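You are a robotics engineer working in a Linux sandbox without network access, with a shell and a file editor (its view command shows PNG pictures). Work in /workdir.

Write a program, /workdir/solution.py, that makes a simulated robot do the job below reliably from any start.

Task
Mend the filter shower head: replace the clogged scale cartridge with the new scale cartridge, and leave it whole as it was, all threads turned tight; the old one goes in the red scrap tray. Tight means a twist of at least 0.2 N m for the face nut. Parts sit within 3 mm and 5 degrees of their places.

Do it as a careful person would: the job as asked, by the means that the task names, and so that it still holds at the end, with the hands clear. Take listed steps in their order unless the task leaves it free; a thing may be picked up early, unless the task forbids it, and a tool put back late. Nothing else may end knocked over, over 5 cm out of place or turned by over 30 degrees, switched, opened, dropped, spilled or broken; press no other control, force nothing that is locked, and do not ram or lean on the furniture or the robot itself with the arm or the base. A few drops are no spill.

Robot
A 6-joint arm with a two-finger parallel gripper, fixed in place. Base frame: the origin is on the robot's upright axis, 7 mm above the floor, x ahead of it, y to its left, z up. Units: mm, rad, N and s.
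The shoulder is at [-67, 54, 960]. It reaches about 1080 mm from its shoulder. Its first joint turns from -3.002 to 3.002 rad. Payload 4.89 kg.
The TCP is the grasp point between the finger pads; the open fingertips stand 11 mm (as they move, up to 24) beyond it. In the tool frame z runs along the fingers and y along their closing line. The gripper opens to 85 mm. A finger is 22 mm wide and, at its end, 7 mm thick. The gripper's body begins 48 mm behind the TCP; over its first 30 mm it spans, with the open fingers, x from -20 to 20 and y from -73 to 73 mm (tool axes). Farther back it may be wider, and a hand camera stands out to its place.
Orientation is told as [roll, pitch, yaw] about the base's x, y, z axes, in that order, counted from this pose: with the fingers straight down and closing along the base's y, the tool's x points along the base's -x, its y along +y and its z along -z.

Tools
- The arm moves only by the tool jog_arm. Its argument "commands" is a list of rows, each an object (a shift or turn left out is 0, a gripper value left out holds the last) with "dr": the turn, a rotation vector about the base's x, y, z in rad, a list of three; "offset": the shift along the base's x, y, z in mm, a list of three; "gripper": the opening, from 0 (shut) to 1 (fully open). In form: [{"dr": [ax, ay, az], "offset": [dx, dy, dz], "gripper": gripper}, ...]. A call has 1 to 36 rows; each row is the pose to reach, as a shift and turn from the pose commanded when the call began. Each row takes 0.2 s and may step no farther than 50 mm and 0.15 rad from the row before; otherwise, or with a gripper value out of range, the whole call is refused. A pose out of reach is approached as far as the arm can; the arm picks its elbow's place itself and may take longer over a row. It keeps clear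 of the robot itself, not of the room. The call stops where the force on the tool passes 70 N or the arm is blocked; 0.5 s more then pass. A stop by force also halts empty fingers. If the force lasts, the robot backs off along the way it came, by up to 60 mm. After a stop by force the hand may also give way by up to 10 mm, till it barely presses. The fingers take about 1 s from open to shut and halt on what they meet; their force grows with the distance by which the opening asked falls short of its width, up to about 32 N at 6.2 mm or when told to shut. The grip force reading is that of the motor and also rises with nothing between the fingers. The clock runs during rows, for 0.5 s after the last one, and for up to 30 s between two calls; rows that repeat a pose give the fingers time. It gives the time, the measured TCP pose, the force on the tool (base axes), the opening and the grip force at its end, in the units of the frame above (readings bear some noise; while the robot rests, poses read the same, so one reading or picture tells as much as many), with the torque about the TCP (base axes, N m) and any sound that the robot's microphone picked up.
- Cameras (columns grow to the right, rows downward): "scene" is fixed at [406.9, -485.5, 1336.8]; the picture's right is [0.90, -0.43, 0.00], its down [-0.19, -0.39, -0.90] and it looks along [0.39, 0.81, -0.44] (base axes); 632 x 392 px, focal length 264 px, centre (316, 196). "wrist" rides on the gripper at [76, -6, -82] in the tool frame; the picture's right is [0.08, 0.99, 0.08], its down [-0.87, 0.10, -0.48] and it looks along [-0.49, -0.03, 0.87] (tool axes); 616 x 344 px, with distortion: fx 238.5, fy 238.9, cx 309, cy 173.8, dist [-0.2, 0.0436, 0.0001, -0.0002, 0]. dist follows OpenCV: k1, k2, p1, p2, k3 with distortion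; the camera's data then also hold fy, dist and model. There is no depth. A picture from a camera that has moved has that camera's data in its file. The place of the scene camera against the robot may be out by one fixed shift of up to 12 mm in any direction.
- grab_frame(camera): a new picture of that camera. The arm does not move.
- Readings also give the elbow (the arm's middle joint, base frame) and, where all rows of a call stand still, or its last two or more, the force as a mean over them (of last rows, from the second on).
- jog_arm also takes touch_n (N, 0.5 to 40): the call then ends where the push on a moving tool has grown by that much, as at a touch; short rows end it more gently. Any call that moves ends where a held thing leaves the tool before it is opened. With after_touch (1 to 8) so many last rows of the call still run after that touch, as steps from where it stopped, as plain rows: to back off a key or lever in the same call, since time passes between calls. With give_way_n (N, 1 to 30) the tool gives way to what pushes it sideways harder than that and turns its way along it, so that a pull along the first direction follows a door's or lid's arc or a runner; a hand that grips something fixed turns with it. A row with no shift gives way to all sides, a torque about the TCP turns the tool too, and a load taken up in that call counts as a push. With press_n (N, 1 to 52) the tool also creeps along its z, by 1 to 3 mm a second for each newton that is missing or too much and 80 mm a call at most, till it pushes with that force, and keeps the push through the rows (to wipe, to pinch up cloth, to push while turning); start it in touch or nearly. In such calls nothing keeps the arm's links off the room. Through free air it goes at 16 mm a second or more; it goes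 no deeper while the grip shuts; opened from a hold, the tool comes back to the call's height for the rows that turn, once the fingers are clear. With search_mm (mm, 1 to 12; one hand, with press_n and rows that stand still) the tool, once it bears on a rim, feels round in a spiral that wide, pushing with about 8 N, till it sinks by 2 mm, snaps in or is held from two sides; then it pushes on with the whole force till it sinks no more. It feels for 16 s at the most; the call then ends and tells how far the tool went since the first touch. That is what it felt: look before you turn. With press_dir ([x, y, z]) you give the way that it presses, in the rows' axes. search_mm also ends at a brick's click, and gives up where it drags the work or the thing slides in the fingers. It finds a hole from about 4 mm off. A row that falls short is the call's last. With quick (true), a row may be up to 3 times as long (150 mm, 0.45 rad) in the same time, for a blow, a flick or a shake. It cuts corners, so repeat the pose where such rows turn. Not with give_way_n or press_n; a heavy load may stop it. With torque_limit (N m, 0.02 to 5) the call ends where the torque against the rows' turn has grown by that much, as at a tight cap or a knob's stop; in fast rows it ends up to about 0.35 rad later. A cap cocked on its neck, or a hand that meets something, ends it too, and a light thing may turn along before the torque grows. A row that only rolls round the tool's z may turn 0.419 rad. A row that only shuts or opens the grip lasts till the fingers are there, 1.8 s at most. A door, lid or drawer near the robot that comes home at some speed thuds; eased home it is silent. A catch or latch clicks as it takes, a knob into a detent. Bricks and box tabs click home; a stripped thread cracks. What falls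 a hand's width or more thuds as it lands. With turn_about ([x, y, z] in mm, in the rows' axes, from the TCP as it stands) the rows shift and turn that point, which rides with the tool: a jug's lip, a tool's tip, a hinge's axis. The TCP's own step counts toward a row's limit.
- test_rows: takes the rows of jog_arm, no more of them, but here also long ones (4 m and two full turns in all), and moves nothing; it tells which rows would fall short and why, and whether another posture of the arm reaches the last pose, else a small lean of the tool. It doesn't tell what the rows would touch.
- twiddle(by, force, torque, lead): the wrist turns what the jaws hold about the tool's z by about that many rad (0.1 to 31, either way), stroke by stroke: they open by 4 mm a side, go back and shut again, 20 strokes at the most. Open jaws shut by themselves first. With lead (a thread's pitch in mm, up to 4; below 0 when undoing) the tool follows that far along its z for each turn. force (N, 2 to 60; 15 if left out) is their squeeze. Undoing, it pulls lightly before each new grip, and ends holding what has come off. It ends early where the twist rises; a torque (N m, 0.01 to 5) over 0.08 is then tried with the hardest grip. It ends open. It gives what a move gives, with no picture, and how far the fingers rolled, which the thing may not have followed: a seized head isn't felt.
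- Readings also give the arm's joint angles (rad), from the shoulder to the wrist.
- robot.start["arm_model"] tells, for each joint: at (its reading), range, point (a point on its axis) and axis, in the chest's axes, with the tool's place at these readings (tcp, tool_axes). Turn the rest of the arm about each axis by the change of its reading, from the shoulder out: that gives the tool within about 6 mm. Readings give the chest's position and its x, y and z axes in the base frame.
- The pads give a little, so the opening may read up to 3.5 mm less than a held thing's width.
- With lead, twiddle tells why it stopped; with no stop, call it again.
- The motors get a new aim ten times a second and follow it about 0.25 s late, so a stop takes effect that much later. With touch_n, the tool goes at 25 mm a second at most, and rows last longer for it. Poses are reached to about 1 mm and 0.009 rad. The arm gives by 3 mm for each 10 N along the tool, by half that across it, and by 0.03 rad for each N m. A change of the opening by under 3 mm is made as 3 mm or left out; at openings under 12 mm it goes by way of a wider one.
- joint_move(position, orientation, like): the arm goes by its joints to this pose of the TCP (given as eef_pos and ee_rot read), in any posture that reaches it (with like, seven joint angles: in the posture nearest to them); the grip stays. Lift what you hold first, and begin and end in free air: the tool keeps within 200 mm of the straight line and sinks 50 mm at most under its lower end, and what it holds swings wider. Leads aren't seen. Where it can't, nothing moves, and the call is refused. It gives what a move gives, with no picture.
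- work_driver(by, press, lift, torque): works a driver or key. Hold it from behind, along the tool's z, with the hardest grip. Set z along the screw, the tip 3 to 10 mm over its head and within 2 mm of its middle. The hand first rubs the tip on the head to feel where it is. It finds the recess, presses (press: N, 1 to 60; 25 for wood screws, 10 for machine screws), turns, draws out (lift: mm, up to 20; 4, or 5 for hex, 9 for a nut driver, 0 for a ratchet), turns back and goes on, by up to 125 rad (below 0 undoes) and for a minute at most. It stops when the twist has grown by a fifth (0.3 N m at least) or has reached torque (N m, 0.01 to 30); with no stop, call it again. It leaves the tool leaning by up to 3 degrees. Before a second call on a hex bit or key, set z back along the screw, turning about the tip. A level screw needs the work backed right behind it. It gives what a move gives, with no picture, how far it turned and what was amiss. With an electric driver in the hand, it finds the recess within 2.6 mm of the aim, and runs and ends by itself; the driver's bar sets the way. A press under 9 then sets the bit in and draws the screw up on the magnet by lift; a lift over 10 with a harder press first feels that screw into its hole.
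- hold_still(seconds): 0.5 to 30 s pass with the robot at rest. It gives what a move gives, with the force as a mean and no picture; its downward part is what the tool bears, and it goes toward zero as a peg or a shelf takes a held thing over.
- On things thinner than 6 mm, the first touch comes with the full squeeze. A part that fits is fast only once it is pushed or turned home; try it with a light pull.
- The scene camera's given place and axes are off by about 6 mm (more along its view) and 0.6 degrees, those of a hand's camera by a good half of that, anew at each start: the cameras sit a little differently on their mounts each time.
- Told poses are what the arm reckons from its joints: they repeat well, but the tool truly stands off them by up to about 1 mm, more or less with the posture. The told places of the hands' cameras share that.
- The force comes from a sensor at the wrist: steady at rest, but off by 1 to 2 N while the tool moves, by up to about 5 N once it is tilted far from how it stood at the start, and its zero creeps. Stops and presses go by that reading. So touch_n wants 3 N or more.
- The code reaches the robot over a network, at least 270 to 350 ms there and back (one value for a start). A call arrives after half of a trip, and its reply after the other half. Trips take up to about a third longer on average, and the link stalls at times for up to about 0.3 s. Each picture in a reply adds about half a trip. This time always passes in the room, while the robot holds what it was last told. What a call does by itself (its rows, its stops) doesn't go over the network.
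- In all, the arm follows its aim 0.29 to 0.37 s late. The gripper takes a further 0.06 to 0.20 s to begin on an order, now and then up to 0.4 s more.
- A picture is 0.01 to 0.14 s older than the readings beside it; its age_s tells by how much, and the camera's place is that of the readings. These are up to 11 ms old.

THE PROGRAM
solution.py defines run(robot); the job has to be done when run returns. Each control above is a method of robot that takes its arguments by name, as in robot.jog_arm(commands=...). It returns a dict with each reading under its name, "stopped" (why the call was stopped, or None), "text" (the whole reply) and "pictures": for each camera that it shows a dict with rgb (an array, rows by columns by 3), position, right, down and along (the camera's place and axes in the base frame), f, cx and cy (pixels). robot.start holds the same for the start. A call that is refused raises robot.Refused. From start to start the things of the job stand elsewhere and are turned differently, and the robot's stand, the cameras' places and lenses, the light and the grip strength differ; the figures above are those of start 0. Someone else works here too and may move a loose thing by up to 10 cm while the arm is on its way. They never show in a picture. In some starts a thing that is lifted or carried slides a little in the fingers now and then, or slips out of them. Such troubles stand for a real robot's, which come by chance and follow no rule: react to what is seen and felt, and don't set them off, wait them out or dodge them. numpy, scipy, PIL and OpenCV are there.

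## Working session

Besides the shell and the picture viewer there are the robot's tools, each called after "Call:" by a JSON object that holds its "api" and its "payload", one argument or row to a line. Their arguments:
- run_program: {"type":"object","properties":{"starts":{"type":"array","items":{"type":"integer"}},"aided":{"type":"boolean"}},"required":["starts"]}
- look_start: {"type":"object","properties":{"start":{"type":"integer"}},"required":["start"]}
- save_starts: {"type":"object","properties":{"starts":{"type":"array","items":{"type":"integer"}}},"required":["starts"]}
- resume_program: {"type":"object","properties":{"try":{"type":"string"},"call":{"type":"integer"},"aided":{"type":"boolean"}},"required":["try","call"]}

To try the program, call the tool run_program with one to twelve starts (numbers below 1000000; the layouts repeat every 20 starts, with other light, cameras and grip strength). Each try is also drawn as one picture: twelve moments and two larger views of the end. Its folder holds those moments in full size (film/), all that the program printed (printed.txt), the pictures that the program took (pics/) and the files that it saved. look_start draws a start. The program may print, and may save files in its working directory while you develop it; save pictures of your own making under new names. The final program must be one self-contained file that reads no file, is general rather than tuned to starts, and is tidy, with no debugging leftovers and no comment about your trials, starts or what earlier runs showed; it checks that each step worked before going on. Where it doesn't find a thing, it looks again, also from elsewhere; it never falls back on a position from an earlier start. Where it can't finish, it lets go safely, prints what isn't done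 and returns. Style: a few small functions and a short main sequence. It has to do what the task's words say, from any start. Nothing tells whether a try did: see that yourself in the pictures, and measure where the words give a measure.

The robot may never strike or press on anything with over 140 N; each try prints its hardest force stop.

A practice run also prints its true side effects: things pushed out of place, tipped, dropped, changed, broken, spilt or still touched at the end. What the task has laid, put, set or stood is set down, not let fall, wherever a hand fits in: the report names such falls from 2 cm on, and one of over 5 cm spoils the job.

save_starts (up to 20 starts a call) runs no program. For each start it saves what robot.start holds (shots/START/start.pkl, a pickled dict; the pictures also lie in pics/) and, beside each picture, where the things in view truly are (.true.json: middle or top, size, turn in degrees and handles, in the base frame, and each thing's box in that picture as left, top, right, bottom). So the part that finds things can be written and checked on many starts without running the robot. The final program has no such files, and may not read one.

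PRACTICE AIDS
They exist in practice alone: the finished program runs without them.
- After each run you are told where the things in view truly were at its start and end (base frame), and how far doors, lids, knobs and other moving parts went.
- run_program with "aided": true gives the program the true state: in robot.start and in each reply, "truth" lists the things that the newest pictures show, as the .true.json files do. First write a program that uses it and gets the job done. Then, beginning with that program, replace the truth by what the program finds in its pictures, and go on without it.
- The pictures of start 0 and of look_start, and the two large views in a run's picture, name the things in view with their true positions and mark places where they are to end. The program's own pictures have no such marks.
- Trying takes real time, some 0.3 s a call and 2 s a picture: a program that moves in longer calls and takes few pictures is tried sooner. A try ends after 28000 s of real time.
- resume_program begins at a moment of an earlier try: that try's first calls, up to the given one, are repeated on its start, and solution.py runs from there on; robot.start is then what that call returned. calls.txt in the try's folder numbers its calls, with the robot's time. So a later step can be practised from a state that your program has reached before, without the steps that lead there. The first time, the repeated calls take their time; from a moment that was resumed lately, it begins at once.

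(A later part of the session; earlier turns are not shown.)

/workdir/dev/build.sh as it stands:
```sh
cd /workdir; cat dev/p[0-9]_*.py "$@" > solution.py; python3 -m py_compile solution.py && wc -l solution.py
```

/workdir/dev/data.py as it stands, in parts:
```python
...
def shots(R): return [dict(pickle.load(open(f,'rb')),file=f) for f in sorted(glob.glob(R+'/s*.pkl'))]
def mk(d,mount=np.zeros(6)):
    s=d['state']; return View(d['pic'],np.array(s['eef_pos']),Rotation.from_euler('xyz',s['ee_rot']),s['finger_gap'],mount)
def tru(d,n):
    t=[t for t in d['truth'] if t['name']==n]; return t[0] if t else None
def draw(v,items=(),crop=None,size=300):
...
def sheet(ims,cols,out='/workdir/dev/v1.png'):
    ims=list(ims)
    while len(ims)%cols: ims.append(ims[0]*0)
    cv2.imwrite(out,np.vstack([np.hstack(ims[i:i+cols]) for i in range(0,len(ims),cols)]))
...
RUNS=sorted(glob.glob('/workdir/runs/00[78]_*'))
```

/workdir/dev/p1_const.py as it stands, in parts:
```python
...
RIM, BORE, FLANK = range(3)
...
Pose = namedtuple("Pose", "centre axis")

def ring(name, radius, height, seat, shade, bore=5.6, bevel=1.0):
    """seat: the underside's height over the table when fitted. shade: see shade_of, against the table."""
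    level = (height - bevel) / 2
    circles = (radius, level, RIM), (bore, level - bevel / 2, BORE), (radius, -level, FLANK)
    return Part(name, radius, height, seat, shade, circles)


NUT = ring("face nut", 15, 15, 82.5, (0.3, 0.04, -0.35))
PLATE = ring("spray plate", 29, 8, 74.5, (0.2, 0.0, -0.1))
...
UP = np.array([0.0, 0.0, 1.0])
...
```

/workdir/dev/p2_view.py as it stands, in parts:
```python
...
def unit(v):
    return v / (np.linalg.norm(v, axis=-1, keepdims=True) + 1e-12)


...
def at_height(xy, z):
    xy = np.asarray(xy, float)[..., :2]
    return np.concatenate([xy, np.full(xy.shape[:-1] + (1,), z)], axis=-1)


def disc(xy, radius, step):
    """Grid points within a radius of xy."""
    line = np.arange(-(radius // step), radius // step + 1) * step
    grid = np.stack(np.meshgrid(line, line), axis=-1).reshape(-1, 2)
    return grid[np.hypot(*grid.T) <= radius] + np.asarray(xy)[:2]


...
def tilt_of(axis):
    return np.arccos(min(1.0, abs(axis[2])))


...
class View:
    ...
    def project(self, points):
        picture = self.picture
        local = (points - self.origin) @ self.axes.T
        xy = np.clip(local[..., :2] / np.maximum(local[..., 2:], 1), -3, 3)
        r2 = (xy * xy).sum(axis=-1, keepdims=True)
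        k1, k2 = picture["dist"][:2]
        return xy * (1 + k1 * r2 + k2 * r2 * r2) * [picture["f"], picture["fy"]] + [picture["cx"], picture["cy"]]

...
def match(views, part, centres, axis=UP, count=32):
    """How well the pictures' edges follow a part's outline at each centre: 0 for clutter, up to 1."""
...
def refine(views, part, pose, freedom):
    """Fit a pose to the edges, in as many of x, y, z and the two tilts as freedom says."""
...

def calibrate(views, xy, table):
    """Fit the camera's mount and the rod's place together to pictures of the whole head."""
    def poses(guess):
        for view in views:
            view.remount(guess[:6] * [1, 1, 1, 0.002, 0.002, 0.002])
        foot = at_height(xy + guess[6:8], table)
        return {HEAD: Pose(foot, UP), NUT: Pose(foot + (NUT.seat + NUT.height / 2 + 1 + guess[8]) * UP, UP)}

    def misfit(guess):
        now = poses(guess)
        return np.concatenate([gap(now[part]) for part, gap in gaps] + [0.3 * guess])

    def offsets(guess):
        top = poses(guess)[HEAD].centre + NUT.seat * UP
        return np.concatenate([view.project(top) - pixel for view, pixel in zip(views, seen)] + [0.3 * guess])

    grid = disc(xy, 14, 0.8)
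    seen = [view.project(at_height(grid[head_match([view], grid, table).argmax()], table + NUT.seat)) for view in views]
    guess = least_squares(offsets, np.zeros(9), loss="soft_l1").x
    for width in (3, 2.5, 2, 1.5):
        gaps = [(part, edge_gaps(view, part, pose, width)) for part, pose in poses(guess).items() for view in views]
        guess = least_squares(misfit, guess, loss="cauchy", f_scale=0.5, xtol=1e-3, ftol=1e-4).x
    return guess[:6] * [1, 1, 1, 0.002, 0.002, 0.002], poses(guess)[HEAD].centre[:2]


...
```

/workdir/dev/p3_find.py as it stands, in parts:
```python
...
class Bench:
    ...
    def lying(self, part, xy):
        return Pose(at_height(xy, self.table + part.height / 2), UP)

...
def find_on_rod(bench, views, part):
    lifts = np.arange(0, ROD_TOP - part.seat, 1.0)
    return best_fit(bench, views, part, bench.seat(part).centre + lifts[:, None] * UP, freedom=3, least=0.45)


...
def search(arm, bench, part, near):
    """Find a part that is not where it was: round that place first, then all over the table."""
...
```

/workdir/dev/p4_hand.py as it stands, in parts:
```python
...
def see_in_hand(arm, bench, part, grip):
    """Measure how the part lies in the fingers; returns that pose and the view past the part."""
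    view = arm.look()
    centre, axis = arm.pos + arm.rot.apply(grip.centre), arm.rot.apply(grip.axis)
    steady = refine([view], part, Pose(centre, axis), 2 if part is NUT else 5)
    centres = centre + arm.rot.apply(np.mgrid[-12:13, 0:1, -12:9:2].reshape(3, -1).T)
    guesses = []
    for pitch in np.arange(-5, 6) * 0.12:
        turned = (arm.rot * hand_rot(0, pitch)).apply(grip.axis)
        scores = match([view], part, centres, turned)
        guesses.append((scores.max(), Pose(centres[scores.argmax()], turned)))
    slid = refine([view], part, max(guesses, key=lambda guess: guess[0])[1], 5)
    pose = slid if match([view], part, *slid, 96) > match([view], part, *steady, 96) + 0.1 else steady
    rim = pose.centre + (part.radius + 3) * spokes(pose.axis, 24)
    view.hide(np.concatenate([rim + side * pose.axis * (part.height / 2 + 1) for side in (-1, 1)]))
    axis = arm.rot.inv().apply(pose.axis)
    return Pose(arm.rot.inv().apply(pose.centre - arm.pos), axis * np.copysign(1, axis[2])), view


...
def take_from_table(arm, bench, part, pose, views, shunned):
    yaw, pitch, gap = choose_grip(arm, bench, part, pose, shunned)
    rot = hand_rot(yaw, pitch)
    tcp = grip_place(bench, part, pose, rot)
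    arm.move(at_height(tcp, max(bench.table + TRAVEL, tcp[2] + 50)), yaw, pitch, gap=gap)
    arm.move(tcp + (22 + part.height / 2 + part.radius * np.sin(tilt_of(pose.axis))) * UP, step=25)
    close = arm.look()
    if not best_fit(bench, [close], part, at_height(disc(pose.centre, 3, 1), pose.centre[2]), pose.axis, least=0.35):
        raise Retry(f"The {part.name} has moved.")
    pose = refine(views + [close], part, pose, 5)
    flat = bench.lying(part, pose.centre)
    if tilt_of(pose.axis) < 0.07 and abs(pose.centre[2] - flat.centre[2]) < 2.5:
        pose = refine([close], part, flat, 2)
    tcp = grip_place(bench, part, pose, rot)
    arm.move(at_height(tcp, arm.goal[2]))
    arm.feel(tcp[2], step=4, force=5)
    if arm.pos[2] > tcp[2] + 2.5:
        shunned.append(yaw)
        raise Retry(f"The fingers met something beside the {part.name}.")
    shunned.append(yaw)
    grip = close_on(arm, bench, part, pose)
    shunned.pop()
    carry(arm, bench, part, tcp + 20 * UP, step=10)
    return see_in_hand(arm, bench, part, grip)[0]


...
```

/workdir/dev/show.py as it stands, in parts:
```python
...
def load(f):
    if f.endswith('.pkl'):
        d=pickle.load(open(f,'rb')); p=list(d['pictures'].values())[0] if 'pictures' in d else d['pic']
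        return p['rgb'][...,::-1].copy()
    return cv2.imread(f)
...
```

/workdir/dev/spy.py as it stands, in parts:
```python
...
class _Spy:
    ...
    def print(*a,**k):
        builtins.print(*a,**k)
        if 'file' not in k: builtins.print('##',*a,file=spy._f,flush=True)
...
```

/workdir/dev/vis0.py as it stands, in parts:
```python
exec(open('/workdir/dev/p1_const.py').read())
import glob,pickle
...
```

```bash
cd /workdir && grep -E '^#' runs/010_start0/log.txt | cut -c1-170
```

```text
#> top_of spray plate -0.20
#> survey (None, array([-1.953e+00, -1.220e-01, -2.807e+00, -3.000e-03, -1.000e-03,
#> locate face nut [624.6 495.1 826.8] [0. 0. 1.] m=0.66
#> top_of face nut 2.00
#> top_of face nut 5.60
#> top_of face nut 8.70
#> see_in_hand face nut [  1.9  -0.5 -21. ] [ 0. -0.] was [ -0.  -0. -21.]
#> see_in_hand face nut [  2.3   0.3 -21. ] [ 0. -0.] was [  1.9  -0.5 -21. ]
#> locate spray plate [623.  494.7 815.3] [0. 0. 1.] m=0.70
#> see_in_hand spray plate [  3.3   0.1 -20.5] [-0.7  0.2] was [  0.1   0.  -16.6]
#> see_in_hand spray plate [  3.4  -0.4 -20.5] [-0.8  0.3] was [  3.3   0.1 -20.5]
#> locate swirl disc [626.4 495.2 803.6] [0. 0. 1.] m=0.67
#> see_in_hand swirl disc [ -0.5  -0.  -16.7] [-0.5  0.5] was [ -0.5  -0.  -17.4]
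#> see_in_hand swirl disc [ -0.7  -0.3 -16.7] [-0.7  0.2] was [ -0.5  -0.  -16.7]
#> locate filter barrel [625.5 495.1 781.9] [0. 0. 1.] m=0.85
#> see_in_hand filter barrel [ -0.   -0.1 -14.6] [-0.3  0.2] was [  0.4  -0.  -15.1]
#> see_in_hand filter barrel [ -0.   -0.1 -14.3] [-0.3 -0.1] was [ -0.   -0.1 -14.6]
#> locate carbon block [626.5 495.2 793.7] [0. 0. 1.] m=0.57
#> see_in_hand carbon block [  0.6  -0.  -19.3] [-0.1  0.4] was [  0.2  -0.  -18.8]
#> see_in_hand carbon block [  0.2  -0.  -19.2] [-0.4  0. ] was [  0.6  -0.  -19.3]
#> locate steel sieve [626.  494.8 785.1] [0. 0. 1.] m=0.53
#> see_in_hand steel sieve [  0.4   0.2 -20.7] [-1.5 -0.4] was [  0.3   0.  -20.1]
#> see_in_hand steel sieve [  0.6  -0.  -21. ] [-1.7 -0.5] was [  0.4   0.2 -20.7]
#> locate clogged scale cartridge [626.3 495.1 771.1] [0. 0. 1.] m=0.54
#> see_in_hand clogged scale cartridge [ -0.3   0.2 -16.1] [-0.2  0.1] was [  0.   -0.  -17.5]
#> see_in_hand clogged scale cartridge [ -0.3  -0.1 -16.5] [0.2 0.2] was [ -0.3   0.2 -16.1]
#> locate new scale cartridge [680.3 187.2 741.9] [0. 0. 1.] m=0.85
#> choose_grip new scale cartridge [ 0.  0. 58.]
#> see_in_hand new scale cartridge [ -0.5  -0.3 -16.4] [-0.8  0.2] was [ -0.1   0.  -17.1]
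#> see_in_hand new scale cartridge [ -0.5  -0.1 -16.9] [-1.1 -0.6] was [ -0.5  -0.3 -16.4]
#> slide_on new scale cartridge 0.14594206533843135
#> top_of new scale cartridge 0.04
#> locate steel sieve [522.1 695.7 736.9] [0. 0. 1.] m=0.83
#> choose_grip steel sieve [ 0.  0. 58.]
#> see_in_hand steel sieve [  0.3   0.5 -19.6] [-0.9 -0.3] was [  0.2   0.  -20.3]
#> see_in_hand steel sieve [  0.5  -0.  -19.8] [-1.7 -0.3] was [  0.3   0.5 -19.6]
#> slide_on steel sieve 0.2873009812017244
#> top_of steel sieve -0.05
#> locate carbon block [780.9 390.  737.9] [0. 0. 1.] m=0.80
#> choose_grip carbon block [ 0.  0. 58.]
#> see_in_hand carbon block [ -0.2   0.  -18.5] [-0.2  0.2] was [ -0.3   0.  -18.8]
#> see_in_hand carbon block [ -0.1   0.1 -18.5] [-0.3 -0.4] was [ -0.2   0.  -18.5]
#> slide_on carbon block 0.5318884928631178
#> top_of carbon block -0.12
#> locate filter barrel [586.  336.3 751.2] [0. 0. 1.] m=0.89
#> choose_grip filter barrel [ 0.  0. 74.]
#> see_in_hand filter barrel [ -0.9   0.1 -14. ] [-0.4  0.1] was [ -0.5   0.  -15.1]
#> see_in_hand filter barrel [ -0.8  -0.1 -13.9] [-0.3  0.2] was [ -0.9   0.1 -14. ]
#> slide_on filter barrel 1.121866434607341
#> top_of filter barrel 0.00
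#> locate swirl disc [502.1 597.4 736.9] [0. 0. 1.] m=0.86
#> choose_grip swirl disc [ 0.  0. 74.]
#> see_in_hand swirl disc [ -0.1   0.1 -16.7] [-1.   0.1] was [  0.2  -0.  -17.1]
#> see_in_hand swirl disc [  0.4  -0.3 -16.8] [-1.3  0.2] was [ -0.1   0.1 -16.7]
#> slide_on swirl disc 0.3138879855657706
#> top_of swirl disc 0.00
#> locate spray plate [597.7 627.4 736.9] [0. 0. 1.] m=0.81
#> choose_grip spray plate [ 0.  0. 74.]
#> see_in_hand spray plate [ -0.4  -0.1 -16.1] [-0.9  0. ] was [ -0.2  -0.  -16.7]
#> see_in_hand spray plate [ -0.8  -0.1 -16. ] [-1.   0.6] was [ -0.4  -0.1 -16.1]
#> slide_on spray plate 0.9062058260071808
#> top_of spray plate 0.20
#> locate face nut [679.5 371.7 740.4] [0. 0. 1.] m=0.83
#> choose_grip face nut [ 0.  0. 46.]
#> see_in_hand face nut [  5.5   0.1 -23. ] [-6.3 -0.1] was [  0.2  -0.  -18.7]
#> see_in_hand face nut [  5.    0.2 -23. ] [-6.3 -0.1] was [  5.5   0.1 -23. ]
#> see_in_hand face nut [  5.    0.5 -23. ] [-6.3 -0.1] was [  5.    0.2 -23. ]
## The face nut did not lie square in the fingers.
#> locate face nut [676.7 371.7 740.4] [0. 0. 1.] m=0.81
#> choose_grip face nut [ 0.  0. 46.]
#> see_in_hand face nut [  4.3   0.6 -22.9] [-6.1 -0.9] was [  0.2   0.  -18.4]
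#> see_in_hand face nut [  4.1   0.4 -22.9] [-6.1 -0.9] was [  4.3   0.6 -22.9]
#> see_in_hand face nut [  4.1   0.5 -22.9] [-6.1 -0.9] was [  4.1   0.4 -22.9]
## The face nut did not lie square in the fingers.
#> locate face nut [677.4 371.6 740.4] [0. 0. 1.] m=0.83
#> choose_grip face nut [ 0.  0. 46.]
#> see_in_hand face nut [  0.6   0.3 -19.1] [-3.4  0. ] was [ -0.   -0.  -19.1]
#> see_in_hand face nut [  0.8   0.4 -19.1] [-3.4  0. ] was [  0.6   0.3 -19.1]
#> see_in_hand face nut [  0.8   0.1 -19.1] [-3.4  0. ] was [  0.8   0.4 -19.1]
## The face nut did not lie square in the fingers.
#> locate face nut [680.6 371.7 740.4] [0. 0. 1.] m=0.82
#> choose_grip face nut [ 0.  0. 46.]
#> see_in_hand face nut [  1.1   0.1 -19. ] [-3.4 -0. ] was [  0.4  -0.  -19. ]
#> see_in_hand face nut [  0.6   0.  -19. ] [-3.4 -0. ] was [  1.1   0.1 -19. ]
#> see_in_hand face nut [  0.8  -0.  -19. ] [-3.4 -0. ] was [  0.6   0.  -19. ]
## The face nut did not lie square in the fingers.
#> locate face nut [680.5 372.  740.4] [0. 0. 1.] m=0.82
#> choose_grip face nut [ 0.  0. 46.]
#> see_in_hand face nut [  1.2   0.5 -19.6] [-3.5  0. ] was [  0.3  -0.  -19.6]
#> see_in_hand face nut [  0.9   0.1 -19.6] [-3.5  0. ] was [  1.2   0.5 -19.6]
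#> see_in_hand face nut [  0.8   0.3 -19.7] [-3.5  0. ] was [  0.9   0.1 -19.6]
## The face nut did not lie square in the fingers.
#> locate face nut [680.6 372.1 740.4] [0. 0. 1.] m=0.81
#> choose_grip face nut [ 0.  0. 46.]
#> see_in_hand face nut [  0.6  -0.1 -18.7] [ 0.1 -0. ] was [  0.2  -0.  -18.7]
#> see_in_hand face nut [  5.2   0.5 -24.6] [-4.7 -5. ] was [  0.6  -0.1 -18.7]
#> see_in_hand face nut [  5.7   0.2 -24.5] [-4.7 -5. ] was [  5.2   0.5 -24.6]
#> see_in_hand face nut [  6.3   0.1 -24.5] [-4.7 -5. ] was [  5.7   0.2 -24.5]
## The face nut did not lie square in the fingers.
#> locate face nut [676.1 372.4 740.4] [0. 0. 1.] m=0.82
#> choose_grip face nut [ 0.  0. 46.]
#> see_in_hand face nut [  0.5   0.1 -18.8] [-0.1  0. ] was [  0.4   0.  -18.8]
#> see_in_hand face nut [  0.6   0.1 -18.8] [-0.1  0. ] was [  0.5   0.1 -18.8]
#> slide_on face nut 8.901238487070032
#> top_of face nut 9.20
#> top_of face nut 4.90
#> top_of face nut 1.20
## The face nut holds 0.33 N m.
#> top_of face nut 0.30
## The shower head is mended.
```

```bash
cd /workdir && cat dev/t_hand.py; ls runs; grep -n 'face_nut' runs/010_start0/log.txt | sed -n 30,62p | cut -c1-220
```

```text
exec(open('/workdir/dev/data.py').read())
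import re
cal=pickle.load(open('/workdir/dev/cal.pkl','rb')); res={}; worst=[]
def in_hand(v,part,exp):
    g=np.mgrid[-6:6.1:1,-1:1.1:1,-5:5.1:1].reshape(3,-1).T
    c=v.tcp+v.rot.apply(g+exp); ax=v.rot.apply(UP); s=match([v],part,c,ax)
    p3=refine([v],part,Pose(c[s.argmax()],ax),3); p5=refine([v],part,p3,5)
    return p3,p5
for R in RUNS:
    if R[-2:] in('t4','t5','10','12','14'): continue
    m,c,Z=cal[R]; D=shots(R); L={int(l.split()[0]):l for l in open(R+'/log.txt') if l[0]!='#'}
    P=lambda n:np.array(eval(re.search(r'\[.*?\]',L[n]).group(0)))
    for i,d in enumerate(D):
        k,n=d['tag'].split(':'); n=n.replace('_',' '); num=int(d['file'][-7:-4])
        if not n or d['state']['grasp_force']<10: continue
        part=PARTS[n]; v=mk(d,m); t=tru(d,n)
        if k=='down':
            if part is NUT or part is OLD: continue
            off=at_height(c,Z+part.seat+part.height/2)-P(num-4)
        else:
            ps=[]
            for dd in D[i-2:i]:
                vv=mk(dd,m); g=at_height(disc(tru(dd,n)['centre'],6,1),Z+part.height/2); s=match([vv],part,g)
                ps.append((refine([vv],part,Pose(g[s.argmax()],UP),2).centre,s.max()))
            res.setdefault((n,'table'),[]).append([*(ps[0][0]-ps[1][0])[:2],ps[0][1],ps[1][1]])
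            off=ps[1][0]-P(num-2)
        p3,p5=in_hand(v,part,np.array([0,0,off[2]]))
        e3=p3.centre-v.tcp-off; e5=p5.centre-v.tcp-off; sc=match([v],part,*p3)
        res.setdefault((n,k),[]).append([e3[0],(p3.centre-v.tcp)[1],e3[2],e5[0],*np.degrees(v.rot.inv().apply(p5.axis)[:2]),sc])
        worst.append((abs(e3[0]),draw(v,[(part,p3)],1.25,230)))
for k in sorted(res):
    a=np.array(res[k]); print(k[0][:8],k[1],a.mean(0)[:-1],a.std(0)[:-1],'min',a.min(0)[-2 if k[1]=='table' else -1:])
worst.sort(key=lambda x:-x[0]); print([round(w[0],1) for w in worst[:12]]); sheet([w[1] for w in worst[:12]],6)
002_start0
003_start0
004_start0
005_start0
007_start1
007_start6
008_start10
008_start11
008_start12
008_start13
008_start14
008_start2
008_start3
008_start4
008_start5
008_start7
008_start8
008_start9
009_start10
010_start0
71:63 see_in_hand<lower<park:face_nut PIC ([680.0, 373.0, 788.0], 0)
73:64 carry<lower<park:face_nut jog 283.2 [679.7, 371.2, 769.7] [0.003, -0.001, 0.002] F [0.3, 0.4, -0.3] Tz 0.01 g 29.6 31.8  
74:65 feel<lower<park:face_nut jog 285.8 [679.9, 371.7, 759.4] [-0.003, 0.002, 0.002] F [0.5, 0.7, 0.7] Tz 0.0 g 29.6 31.4 stopped in row 9: TOUCH 
75:66 jaws<let_go<lower:face_nut jog 287.5 [679.9, 371.6, 759.3] [-0.003, 0.002, 0.002] F [0.14, 0.5, 0.13] Tz 0.0 g 42.4 0.2  
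76:67 rise<let_go<lower:face_nut jog 289.1 [679.7, 371.8, 872.6] [-0.003, 0.002, 0.002] F [0.2, 0.6, 0.0] Tz 0.0 g 42.4 0.1  
361:304 look_at<locate:face_nut jog 715.0 [682.2, 372.1, 873.0] [-0.005, 0.002, 0.0] F [-0.3, 0.5, 0.2] Tz 0.01 g 85.1 0.0  
362:305 look_at<locate:face_nut PIC ([679.0, 372.0, 740.0], 0)
365:307 take_from_table:face_nut jog 718.7 [680.0, 372.3, 872.8] [-0.005, 0.002, 0.0] F [0.0, 0.5, -0.2] Tz 0.0 g 46.1 0.0  
366:308 take_from_table:face_nut jog 720.5 [679.5, 371.4, 788.7] [0.002, 0.0, 0.0] F [-0.2, 0.5, 0.2] Tz 0.01 g 46.1 0.1  
367:309 take_from_table:face_nut PIC ([679.0, 372.0, 740.0], 0)
368:310 take_from_table:face_nut jog 722.4 [679.2, 371.5, 788.5] [0.002, 0.0, 0.0] F [-0.2, 0.5, 0.3] Tz 0.0 g 46.1 0.1  
369:311 feel<take_from_table:face_nut jog 725.1 [679.7, 372.3, 758.9] [0.002, 0.0, 0.0] F [-0.2, 0.4, 0.3] Tz 0.0 g 46.1 0.1  
370:312 jaws<close_on<take_from_table:face_nut jog 728.0 [679.6, 372.4, 759.1] [0.002, 0.0, 0.0] F [-0.12, 0.53, 0.38] Tz 0.01 g 29.6 19.2  
371:313 carry<take_from_table:face_nut jog 729.4 [679.8, 372.0, 778.6] [0.002, 0.0, 0.0] F [-0.2, 0.3, -0.4] Tz -0.01 g 29.6 19.1  
372:314 see_in_hand<take_from_table:face_nut PIC ([680.0, 372.0, 761.0], 0)
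374:315 carry<lift_clear<park:face_nut jog 732.1 [679.9, 371.9, 875.9] [0.002, 0.0, 0.0] F [0.1, 0.7, -0.3] Tz -0.03 g 29.6 19.3  
375:316 carry<lower<park:face_nut jog 733.4 [679.6, 371.5, 875.1] [0.003, 0.11, 0.0] F [0.2, 0.4, -0.7] Tz 0.0 g 29.6 19.5  
376:317 see_in_hand<lower<park:face_nut PIC ([677.0, 372.0, 857.0], 6)
378:318 carry<lower<park:face_nut jog 735.9 [679.7, 371.9, 808.2] [-0.005, 0.112, 0.0] F [-0.2, 0.8, -0.5] Tz 0.02 g 29.6 18.7  
379:319 see_in_hand<lower<park:face_nut PIC ([678.0, 372.0, 790.0], 7)
381:320 carry<lower<park:face_nut jog 738.0 [679.7, 371.8, 772.0] [-0.005, 0.112, 0.0] F [-0.2, 0.6, -0.2] Tz 0.02 g 29.6 18.8  
382:321 feel<lower<park:face_nut jog 740.9 [679.9, 371.9, 759.7] [-0.005, 0.112, 0.0] F [-0.1, 0.5, 0.3] Tz 0.0 g 29.6 18.6 stopped in row 9: TOUCH 
383:322 jaws<let_go<lower:face_nut jog 742.5 [679.8, 371.8, 759.7] [0.003, 0.108, 0.0] F [-0.26, 0.64, 0.08] Tz 0.02 g 41.6 0.2  
384:323 rise<let_go<lower:face_nut jog 744.2 [679.6, 371.7, 873.3] [0.004, 0.107, 0.0] F [0.0, 0.7, -0.2] Tz -0.01 g 41.6 0.1  
386:324 look_at<locate:face_nut jog 746.4 [681.8, 371.7, 872.4] [0.003, 0.0, 0.0] F [-0.1, 0.2, 0.2] Tz -0.01 g 85.1 0.0  
387:325 look_at<locate:face_nut PIC ([676.0, 372.0, 740.0], 0)
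390:327 take_from_table:face_nut jog 749.9 [676.7, 371.1, 872.4] [0.003, 0.0, 0.0] F [0.3, 0.1, 0.1] Tz 0.0 g 46.4 0.1  
391:328 take_from_table:face_nut jog 751.7 [676.3, 371.6, 788.4] [0.003, 0.0, 0.0] F [0.3, 0.2, 0.1] Tz 0.0 g 46.4 0.0  
392:329 take_from_table:face_nut PIC ([676.0, 372.0, 740.0], 0)
393:330 take_from_table:face_nut jog 753.6 [677.3, 371.3, 788.5] [0.003, 0.0, 0.0] F [0.0, 0.1, 0.1] Tz 0.0 g 46.4 0.1  
394:331 feel<take_from_table:face_nut jog 756.3 [676.8, 370.9, 758.7] [0.003, 0.0, 0.0] F [-0.1, 0.5, 0.5] Tz 0.01 g 46.4 0.0  
395:332 jaws<close_on<take_from_table:face_nut jog 759.2 [676.8, 370.9, 758.8] [-0.005, 0.004, 0.0] F [0.07, 0.22, 0.2] Tz 0.01 g 29.1 19.3  
396:333 carry<take_from_table:face_nut jog 760.8 [677.4, 371.9, 778.8] [-0.005, 0.004, 0.0] F [0.0, 0.4, -1.0] Tz -0.02 g 29.1 19.2  
```

```bash
cd /workdir && cat > dev/t1.py <<'E'
exec(open('/workdir/dev/data.py').read())
R='/workdir/runs/010_start0'
m,b=pickle.load(open(R+'/bench.pk','rb'))
ims=[]
def inh(v,c,a): return Pose(v.tcp+v.rot.apply(c),v.rot.apply(unit(np.array(a,float))))
d=dict(pickle.load(open(R+'/s314.pkl','rb'))); v=mk(d,m)
for c,a in (([0.2,0,-18.7],[0,0,1]),([5.5,0.1,-23],[-0.11,0,1])):
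    p=inh(v,c,a); print(match([v],NUT,*p,96)); ims.append(draw(v,[(NUT,p)],1.5,400))
D=[x for x in shots(R) if x['tag'].startswith('see_in_hand<lower<park:spray')]
v=mk(D[0],m); print(D[0]['file'],tru(D[0],'spray plate'),v.tcp)
for c,a in (([0.1,0,-16.6],[0,0,1]),([3.3,0.1,-20.5],[-0.01,0,1])):
    p=inh(v,c,a); print(match([v],PLATE,*p,96)); ims.append(draw(v,[(PLATE,p)],1.2,400))
sheet(ims,4)
E
python3 dev/t1.py
```

```text
0.4563515763345137
0.5804920791112921
/workdir/runs/010_start0/s076.pkl {'name': 'spray plate', 'centre': [600.0, 627.0, 844.0], 'size': [58.0, 58.0, 8.0], 'yaw': 11.0, 'tilt': 0, 'foot_top_z': [840.0, 848.0]} [597.6 626.6 864.6]
0.6214924822344366
0.6551529319619829
```

View /workdir/dev/v1.png

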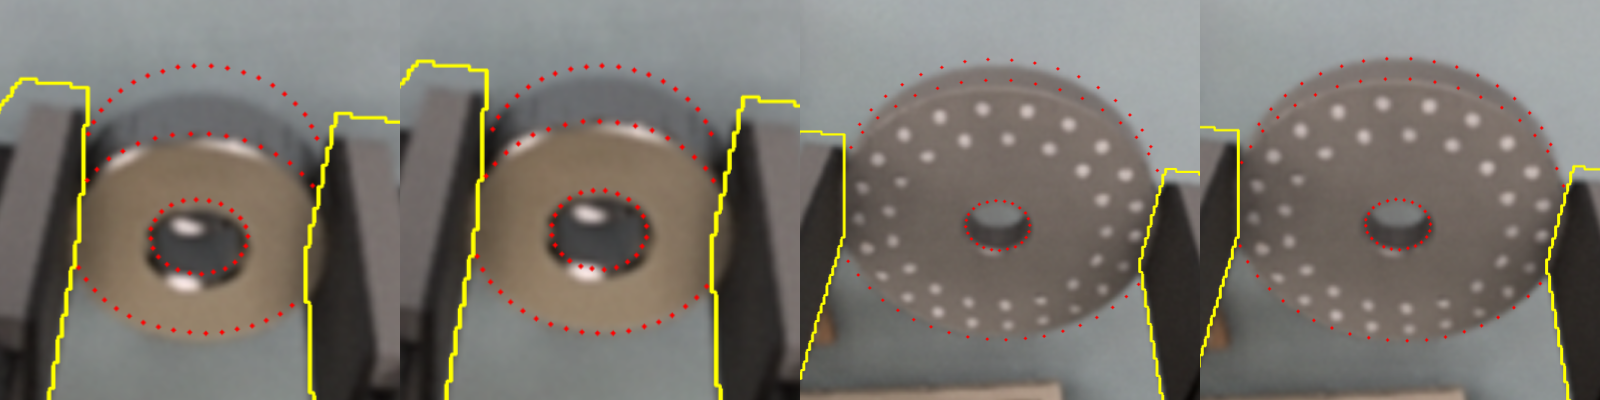

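```bash
cd /workdir && cat > dev/t1.py <<'E'
exec(open('/workdir/dev/data.py').read())
cal=pickle.load(open('/workdir/dev/cal.pkl','rb'))
ims=[]
for R in RUNS[:12]:
    m,c,Z=cal[R]; D=[d for d in shots(R) if d['tag'].endswith('face_nut')]
    if R==RUNS[0]: print([(d['tag'],d['state']['eef_pos'][2]-Z,d['state']['grasp_force']) for d in D])
    H=[d for d in D if d['state']['grasp_force']>10]
    if not H: continue
    d=H[-1]; v=mk(d,m); t=tru(d,'face nut')
    if not t: continue
    px=v.project(np.array(t['centre'])); 
    im=cv2.getRectSubPix(v.picture['rgb'][...,::-1].copy(),(90,90),tuple(px))
    ims.append(cv2.resize(im,(260,260),interpolation=cv2.INTER_CUBIC))
sheet(ims,6)
E
python3 dev/t1.py; ls runs/010_start0 | grep -v pkl; ls runs/010_start0/film
```

```text
[('down:face_nut', np.float64(135.30000000000007), 58.0), ('down:face_nut', np.float64(140.10000000000002), 0.1), ('pick:face_nut', np.float64(139.80000000000007), 0.1), ('pick:face_nut', np.float64(53.39999999999998), 0.0), ('pick:face_nut', np.float64(49.89999999999998), 58.6)]
bench.pk
calls.txt
film
film.png
log.txt
pics
printed.txt
solution.py
00_0s.png
01_26s.png
02_55s.png
03_84s.png
04_268s.png
05_332s.png
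06_392s.png
07_492s.png
08_610s.png
09_752s.png
10_930s.png
11_1149s.png
```

View /workdir/dev/v1.png

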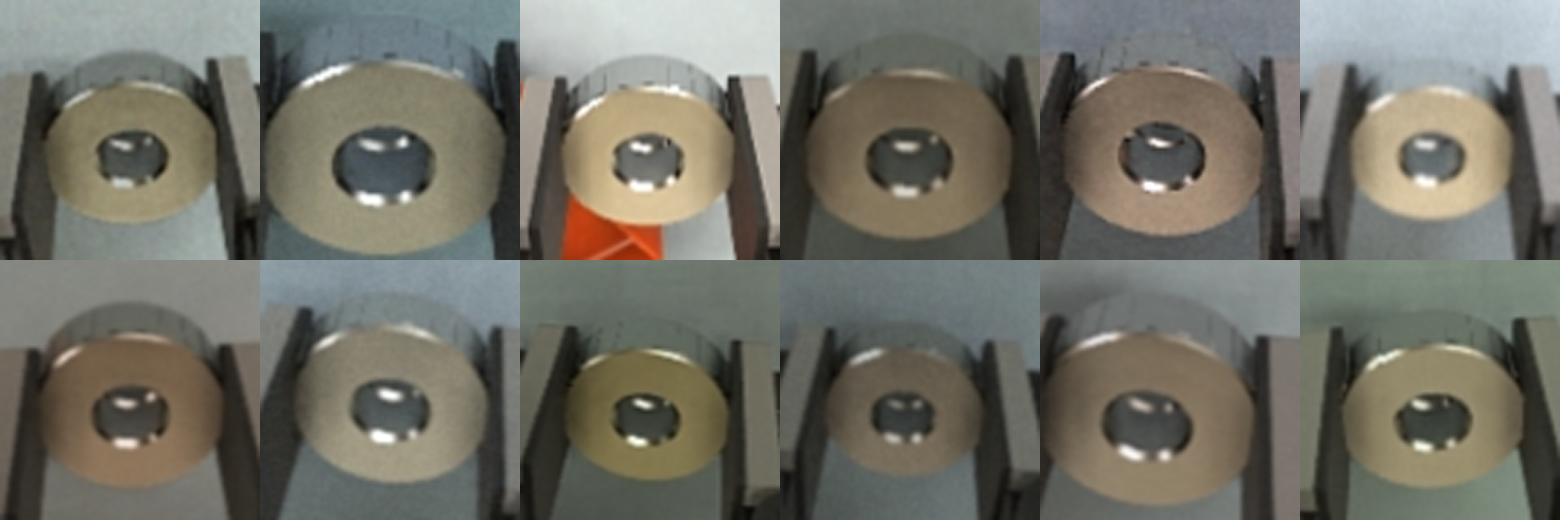

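```bash
cd /workdir && cat > dev/t_nut.py <<'E'
exec(open('/workdir/dev/data.py').read())
import re
cal=pickle.load(open('/workdir/dev/cal.pkl','rb'))
S=[]
for R in RUNS:
    m,c,Z=cal[R]; D=[d for d in shots(R) if d['tag']=='pick:face_nut']
    if len(D)!=3 or not tru(D[0],'face nut'): continue
    L={int(l.split()[0]):l for l in open(R+'/log.txt') if l[0]!='#'}
    P=lambda n:np.array(eval(re.search(r'\[.*?\]',L[n]).group(0)))
    V=[mk(d,m) for d in D]; num=int(D[2]['file'][-7:-4])
    g=at_height(disc(tru(D[0],'face nut')['centre'],6,1),Z+7.5); p=refine(V[:2],NUT,Pose(g[match(V[:2],NUT,g).argmax()],UP),2)
    S.append([V,p.centre,V[2].tcp-P(num-2)])
print(len(S))
def shape(r,l,rb,lb,rf,lf): return NUT._replace(circles=((r,l,RIM),(rb,lb,BORE),(rf,lf,FLANK)))
def one(c): return NUT._replace(circles=(c,))
def scan(kind,rs,ls,which):
    print('kind',kind,'views',which,'rows r, cols level',ls)
    for r in rs:
        print(r,np.array([np.mean([match([V[i]],one((r,l,kind)),c+(d if i==2 else 0),UP,96) for V,c,d in S for i in which]) for l in ls]))
scan(RIM,[14,14.4,14.8,15.2,15.6],np.arange(5.5,8.6,.5),[1,2])
scan(BORE,[5.4,5.8,6.2,6.6],np.arange(5.5,8.6,.5),[1,2])
scan(FLANK,[13,14,15],np.arange(-9,1,1.),[1])
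scan(FLANK,[13,14,15],np.arange(-9,1,1.),[2])
E
python3 dev/t_nut.py
```

```text
12
kind 0 views [1, 2] rows r, cols level [5.5 6.  6.5 7.  7.5 8.  8.5]
14 [0.38 0.44 0.5  0.55 0.57 0.57 0.55]
14.4 [0.45 0.5  0.55 0.59 0.6  0.61 0.59]
14.8 [0.49 0.55 0.59 0.6  0.61 0.61 0.59]
15.2 [0.49 0.55 0.59 0.61 0.61 0.59 0.56]
15.6 [0.47 0.53 0.57 0.59 0.59 0.56 0.51]
kind 1 views [1, 2] rows r, cols level [5.5 6.  6.5 7.  7.5 8.  8.5]
5.4 [0.47 0.49 0.49 0.47 0.42 0.36 0.31]
5.8 [0.46 0.48 0.48 0.46 0.42 0.4  0.38]
6.2 [0.42 0.44 0.44 0.43 0.44 0.45 0.44]
6.6 [0.34 0.36 0.38 0.42 0.44 0.45 0.44]
kind 2 views [1] rows r, cols level [-9. -8. -7. -6. -5. -4. -3. -2. -1.  0.]
13 [0.21 0.21 0.25 0.27 0.26 0.22 0.21 0.24 0.32 0.4 ]
14 [0.3  0.26 0.22 0.21 0.26 0.29 0.28 0.24 0.21 0.24]
15 [0.36 0.35 0.32 0.27 0.21 0.2  0.24 0.29 0.29 0.24]
kind 2 views [2] rows r, cols level [-9. -8. -7. -6. -5. -4. -3. -2. -1.  0.]
13 [0.04 0.08 0.13 0.18 0.17 0.11 0.03 0.01 0.04 0.09]
14 [ 0.02  0.02  0.04  0.07  0.13  0.17  0.14  0.07 -0.01 -0.02]
15 [0.01 0.01 0.01 0.03 0.06 0.1  0.16 0.18 0.12 0.03]
```

```bash
cd /workdir && python3 - <<'E'
s=open('dev/t_nut.py').read()
s=s[:s.index('scan(RIM')]
s+='''
for sh in [(15,7,5.6,6.5,15,-7),(15,7,5.6,6.5,15,-2.3),(14.9,7.25,5.7,6.5,15,-2.3),(14.9,7.25,6,7,15,-2.3),(14.9,7.25,6.3,7.5,15,-2.3),(14.6,7.5,6.3,7.5,15,-2.3),(14.6,7.5,5.6,6.5,15,-2.3)]:
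    P=shape(*sh); E=[]
    for V,c,d in S:
        c2=refine(V[1:2],P,Pose(c,UP),2).centre; c1=refine(V[:1],P,Pose(c,UP),2).centre
        e=Pose(c2+d,UP); p2=refine(V[2:],P,e,2); p5=refine(V[2:],P,refine(V[2:],P,e,5),5)
        E.append([(c1-c2)[0],(p2.centre-e.centre)[0],*(p5.centre-e.centre)[[0,2]],np.degrees(p5.axis[0]),match(V[:1],P,c1),match(V[1:2],P,c2),match(V[2:],P,*p2,96),match(V[2:],P,*p5,96)])
    print(sh,np.mean(E,0),np.std(E,0))
'''
open('dev/t_nut2.py','w').write(s)
E
python3 dev/t_nut2.py
```

```text
12
(15, 7, 5.6, 6.5, 15, -7) [ 0.06  0.29 -1.5   1.96  0.82  0.75  0.72  0.46  0.48] [0.15 0.42 2.82 3.11 2.67 0.04 0.02 0.03 0.03]
(15, 7, 5.6, 6.5, 15, -2.3) [-0.01  0.17 -0.15  0.42 -0.55  0.77  0.71  0.56  0.57] [0.13 0.37 0.32 0.51 0.38 0.04 0.03 0.03 0.03]
(14.9, 7.25, 5.7, 6.5, 15, -2.3) [ 0.05  0.23  0.02  0.27 -0.34  0.77  0.7   0.55  0.57] [0.15 0.39 0.43 0.59 1.16 0.04 0.03 0.03 0.03]
(14.9, 7.25, 6, 7, 15, -2.3) [ 0.07  0.31 -0.16  0.55  0.29  0.76  0.68  0.55  0.56] [0.16 0.41 0.39 0.54 1.18 0.05 0.04 0.03 0.03]
(14.9, 7.25, 6.3, 7.5, 15, -2.3) [ 0.06  0.16  0.33 -0.18 -0.9   0.75  0.67  0.59  0.59] [0.19 0.4  0.33 0.45 0.62 0.05 0.03 0.03 0.03]
(14.6, 7.5, 6.3, 7.5, 15, -2.3) [-0.07  0.04 -0.17  0.26 -0.27  0.75  0.68  0.58  0.6 ] [0.2  0.38 0.37 0.48 1.25 0.05 0.04 0.06 0.03]
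(14.6, 7.5, 5.6, 6.5, 15, -2.3) [-0.05  0.17 -0.49  0.79  0.41  0.77  0.7   0.54  0.57] [0.16 0.38 0.54 0.54 1.13 0.04 0.03 0.05 0.03]
```

```bash
cd /workdir && cat > dev/ed.py <<'E'
def sub(f,a,b,n=1):
    p='/workdir/dev/'+f; s=open(p).read()
    assert s.count(a)>=1 and (n==0 or s.count(a)==n),(f,a,s.count(a))
    open(p,'w').write(s.replace(a,b))
E
python3 - <<'E'
exec(open('/workdir/dev/ed.py').read())
sub('p1_const.py','bore=5.6, bevel=1.0):','bore=5.6, bevel=1.0, collar=0.0):')
sub('p1_const.py','(radius, -level, FLANK)','(radius, collar - level, FLANK)')
sub('p1_const.py','(0.3, 0.04, -0.35))','(0.3, 0.04, -0.35), collar=4.7)')
sub('p3_find.py','lifts[:, None] * UP, freedom=3, least=0.45)','lifts[:, None] * UP, least=0.42)')
sub('p2_view.py','''def calibrate(views''','''def likelier(views, part, expected, other):
    """The expected pose, unless the other one fits the pictures clearly better."""
    return other if match(views, part, *other, 96) > match(views, part, *expected, 96) + 0.1 else expected


def calibrate(views''')
sub('p4_hand.py','Pose(centre, axis), 2 if part is NUT else 5)','Pose(centre, axis), 5)')
sub('p4_hand.py','''slid if match([view], part, *slid, 96) > match([view], part, *steady, 96) + 0.1 else steady''','likelier([view], part, steady, slid)')
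sub('p4_hand.py','''    pose = refine(views + [close], part, pose, 5)
    flat = bench.lying(part, pose.centre)
    if tilt_of(pose.axis) < 0.07 and abs(pose.centre[2] - flat.centre[2]) < 2.5:
        pose = refine([close], part, flat, 2)
''','''    flat = refine([close], part, bench.lying(part, pose.centre), 2)
    pose = likelier(views + [close], part, flat, refine(views + [close], part, pose, 5))
''')
E
sh dev/build.sh dev/spy.py
cat > dev/rep.py <<'E'
import sys,re,glob,numpy as np
for R in sorted(glob.glob('/workdir/runs/'+sys.argv[1]+'*')):
    try: L=open(R+'/log.txt').read().split('\n')
    except: print(R,'no log'); continue
    print('==',R.split('/')[-1])
    for i,l in enumerate(L):
        f=[float(x) for x in re.findall(r'-?\d+\.\d*(?:e-?\d+)?',l)]; show=False
        n=next((x.split()[0] for x in L[i::-1] if x[:1].isdigit()),'')
        if l.startswith('##'): show='mended' not in l and 'holds' not in l
        elif l.startswith('#> see_in'): show=np.linalg.norm(np.subtract(f[:3],f[5:8]))>2 or np.hypot(*f[3:5])>2
        elif l.startswith('#> locate'): show=f[-1]<0.52 or abs(f[5])<.999
        elif l.startswith('#> top_of'): show=abs(f[0])>0.8 and 'nut' not in l
        elif l.startswith('#> slide_on'): show=abs(f[0]-(8.7 if 'nut' in l else 0.3))>1.2
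        elif l.startswith('#> choose'): show=f[0]!=0 or f[1]!=0
        elif 'slide_on' in l and 'jog' in l and 'search' in l: show=True
        if show: print(' ',n,re.sub(r'\s+',' ',l)[:130])
E
```

```text
995 solution.py
```

Call:
{"api": "run_program", "payload": {
  "starts": [10,14,3,5,6,18],
  "aided": true
}}

```text
start 10: the program ran to its end; ended at 2209 s after 579 calls; force stops 0; side effects: none; picture: runs/011_start10/film.png
truly, at the start (base frame, mm): new scale cartridge middle [721.0, 537.0, 748.0], turned -133.0 degrees; filter barrel middle [781.0, 399.0, 787.0], turned 8.0 degrees; swirl disc middle [781.0, 399.0, 810.0], turned 8.0 degrees; spray plate middle [781.0, 399.0, 818.0], turned 8.0 degrees; face nut middle [781.0, 399.0, 829.0], turned 8.0 degrees; red scrap tray top [825.0, 210.0, 743.0], turned 37.0 degrees
truly, at the end (base frame, mm): filter barrel middle [781.0, 400.0, 787.0], turned 9.0 degrees; swirl disc middle [781.0, 400.0, 810.0], turned 9.0 degrees; spray plate middle [781.0, 400.0, 818.0], turned 13.0 degrees; face nut middle [781.0, 399.0, 829.0], turned -157.0 degrees; clogged scale cartridge middle [825.0, 210.0, 752.0], turned 9.0 degrees; red scrap tray top [825.0, 210.0, 743.0], turned 37.0 degrees; scrap tray middle [825.0, 210.0, 752.0], turned 37.0 degrees; leaflet middle [1077.0, 479.0, 872.0], turned -72.0 degrees
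The face nut does not come tight.
The face nut does not come tight.
The face nut holds 0.27 N m.
The shower head is mended.

start 14: the program ran to its end; ended at 1022 s after 387 calls; force stops 0; side effects: none; picture: runs/011_start14/film.png
truly, at the start (base frame, mm): new scale cartridge middle [642.0, 149.0, 748.0], turned -15.0 degrees; filter barrel middle [695.0, 307.0, 787.0], turned 6.0 degrees; swirl disc middle [695.0, 307.0, 810.0], turned 6.0 degrees; spray plate middle [695.0, 307.0, 818.0], turned 6.0 degrees; face nut middle [695.0, 307.0, 829.0], turned 6.0 degrees; red scrap tray top [748.0, 45.0, 743.0], turned -61.0 degrees
truly, at the end (base frame, mm): filter barrel middle [695.0, 307.0, 787.0], turned 6.0 degrees; swirl disc middle [694.0, 307.0, 809.0], turned 73.0 degrees; spray plate middle [694.0, 307.0, 817.0], turned 7.0 degrees; face nut middle [695.0, 307.0, 829.0], turned 111.0 degrees; clogged scale cartridge middle [748.0, 46.0, 752.0], turned 6.0 degrees; red scrap tray top [748.0, 45.0, 743.0], turned -61.0 degrees; scrap tray middle [748.0, 45.0, 752.0], turned -61.0 degrees; leaflet middle [1011.0, 344.0, 872.0], turned -77.0 degrees
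The swirl disc is not in the fingers.
The swirl disc is not where it was; looking for it.
The face nut holds 0.64 N m.
The shower head is mended.

start 3: the program ran to its end; ended at 981 s after 354 calls; force stops 0; side effects: none; picture: runs/011_start3/film.png
truly, at the start (base frame, mm): new scale cartridge middle [463.0, 473.0, 745.0], turned -45.0 degrees; filter barrel middle [623.0, 479.0, 785.0], turned 12.0 degrees; swirl disc middle [623.0, 479.0, 807.0], turned 12.0 degrees; spray plate middle [623.0, 479.0, 815.0], turned 12.0 degrees; face nut middle [623.0, 479.0, 827.0], turned 117.0 degrees; red scrap tray top [715.0, 209.0, 740.0], turned -156.0 degrees; scrap tray middle [715.0, 209.0, 749.0], turned -156.0 degrees
truly, at the end (base frame, mm): filter barrel middle [623.0, 479.0, 785.0], turned 13.0 degrees; swirl disc middle [623.0, 480.0, 807.0], turned 13.0 degrees; spray plate middle [623.0, 480.0, 815.0], turned 13.0 degrees; face nut middle [623.0, 479.0, 826.0], turned -66.0 degrees; clogged scale cartridge middle [717.0, 209.0, 749.0], turned 12.0 degrees; red scrap tray top [716.0, 209.0, 740.0], turned -156.0 degrees; leaflet middle [922.0, 567.0, 869.0], turned -86.0 degrees; scrap tray middle [716.0, 209.0, 749.0], turned -156.0 degrees
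The face nut holds 0.69 N m.
The shower head is mended.

start 5: the program ran to its end; ended at 998 s after 373 calls; force stops 0; side effects: none; picture: runs/011_start5/film.png
truly, at the start (base frame, mm): new scale cartridge middle [854.0, 105.0, 746.0], turned -129.0 degrees; filter barrel middle [920.0, 179.0, 785.0], turned -14.0 degrees; swirl disc middle [920.0, 179.0, 807.0], turned -14.0 degrees; spray plate middle [920.0, 179.0, 815.0], turned -14.0 degrees; face nut middle [920.0, 179.0, 827.0], turned -14.0 degrees; red scrap tray top [956.0, -33.0, 741.0], turned 27.0 degrees
truly, at the end (base frame, mm): filter barrel middle [921.0, 179.0, 785.0], turned -15.0 degrees; swirl disc middle [920.0, 179.0, 807.0], turned -15.0 degrees; spray plate middle [920.0, 179.0, 815.0], turned -15.0 degrees; face nut middle [920.0, 179.0, 827.0], turned -11.0 degrees; clogged scale cartridge middle [954.0, -29.0, 750.0], turned -14.0 degrees; red scrap tray top [956.0, -31.0, 741.0], turned 27.0 degrees; scrap tray middle [956.0, -31.0, 749.0], turned 27.0 degrees; leaflet middle [1185.0, 24.0, 870.0], turned -102.0 degrees
The face nut did not lie square in the fingers.
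The face nut holds 0.40 N m.
The shower head is mended.

start 6: the program ran to its end; ended at 1585 s after 463 calls; force stops 0; side effects: none; picture: runs/011_start6/film.png
truly, at the start (base frame, mm): new scale cartridge middle [739.0, 13.0, 755.0], turned -14.0 degrees; filter barrel middle [776.0, 87.0, 794.0], turned -14.0 degrees; swirl disc middle [776.0, 87.0, 817.0], turned -14.0 degrees; spray plate middle [776.0, 87.0, 825.0], turned -14.0 degrees; face nut middle [776.0, 87.0, 836.0], turned 99.0 degrees; red scrap tray top [764.0, -139.0, 750.0], turned -80.0 degrees; wall bracket pack middle [703.0, -408.0, 851.0], turned -59.0 degrees; scrap tray middle [764.0, -139.0, 759.0], turned -80.0 degrees
truly, at the end (base frame, mm): filter barrel middle [777.0, 88.0, 794.0], turned -15.0 degrees; swirl disc middle [777.0, 88.0, 817.0], turned -14.0 degrees; spray plate middle [777.0, 88.0, 825.0], turned -14.0 degrees; face nut middle [776.0, 87.0, 836.0], turned -64.0 degrees; clogged scale cartridge middle [763.0, -137.0, 759.0], turned -14.0 degrees; red scrap tray top [764.0, -139.0, 750.0], turned -80.0 degrees; scrap tray middle [764.0, -139.0, 759.0], turned -80.0 degrees; leaflet middle [1063.0, 42.0, 879.0], turned -108.0 degrees
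The face nut does not come tight.
The face nut holds 0.33 N m.
The shower head is mended.

start 18: the program ran to its end; ended at 956 s after 351 calls; force stops 0; side effects: none; picture: runs/011_start18/film.png
truly, at the start (base frame, mm): new scale cartridge middle [875.0, 391.0, 741.0], turned -50.0 degrees; filter barrel middle [713.0, 517.0, 780.0], turned 14.0 degrees; swirl disc middle [713.0, 517.0, 803.0], turned 14.0 degrees; spray plate middle [713.0, 517.0, 810.0], turned 14.0 degrees; face nut middle [713.0, 517.0, 823.0], turned -168.0 degrees; red scrap tray top [630.0, 298.0, 736.0], turned -57.0 degrees; scrap tray middle [630.0, 298.0, 744.0], turned -57.0 degrees
truly, at the end (base frame, mm): filter barrel middle [713.0, 517.0, 780.0], turned 15.0 degrees; swirl disc middle [713.0, 517.0, 802.0], turned 15.0 degrees; spray plate middle [713.0, 517.0, 810.0], turned 15.0 degrees; face nut middle [713.0, 517.0, 822.0], turned -32.0 degrees; clogged scale cartridge middle [632.0, 297.0, 745.0], turned 15.0 degrees; red scrap tray top [630.0, 298.0, 736.0], turned -57.0 degrees; scrap tray middle [630.0, 298.0, 744.0], turned -57.0 degrees; leaflet middle [1007.0, 551.0, 865.0], turned -79.0 degrees
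The face nut holds 0.38 N m.
The shower head is mended.
```

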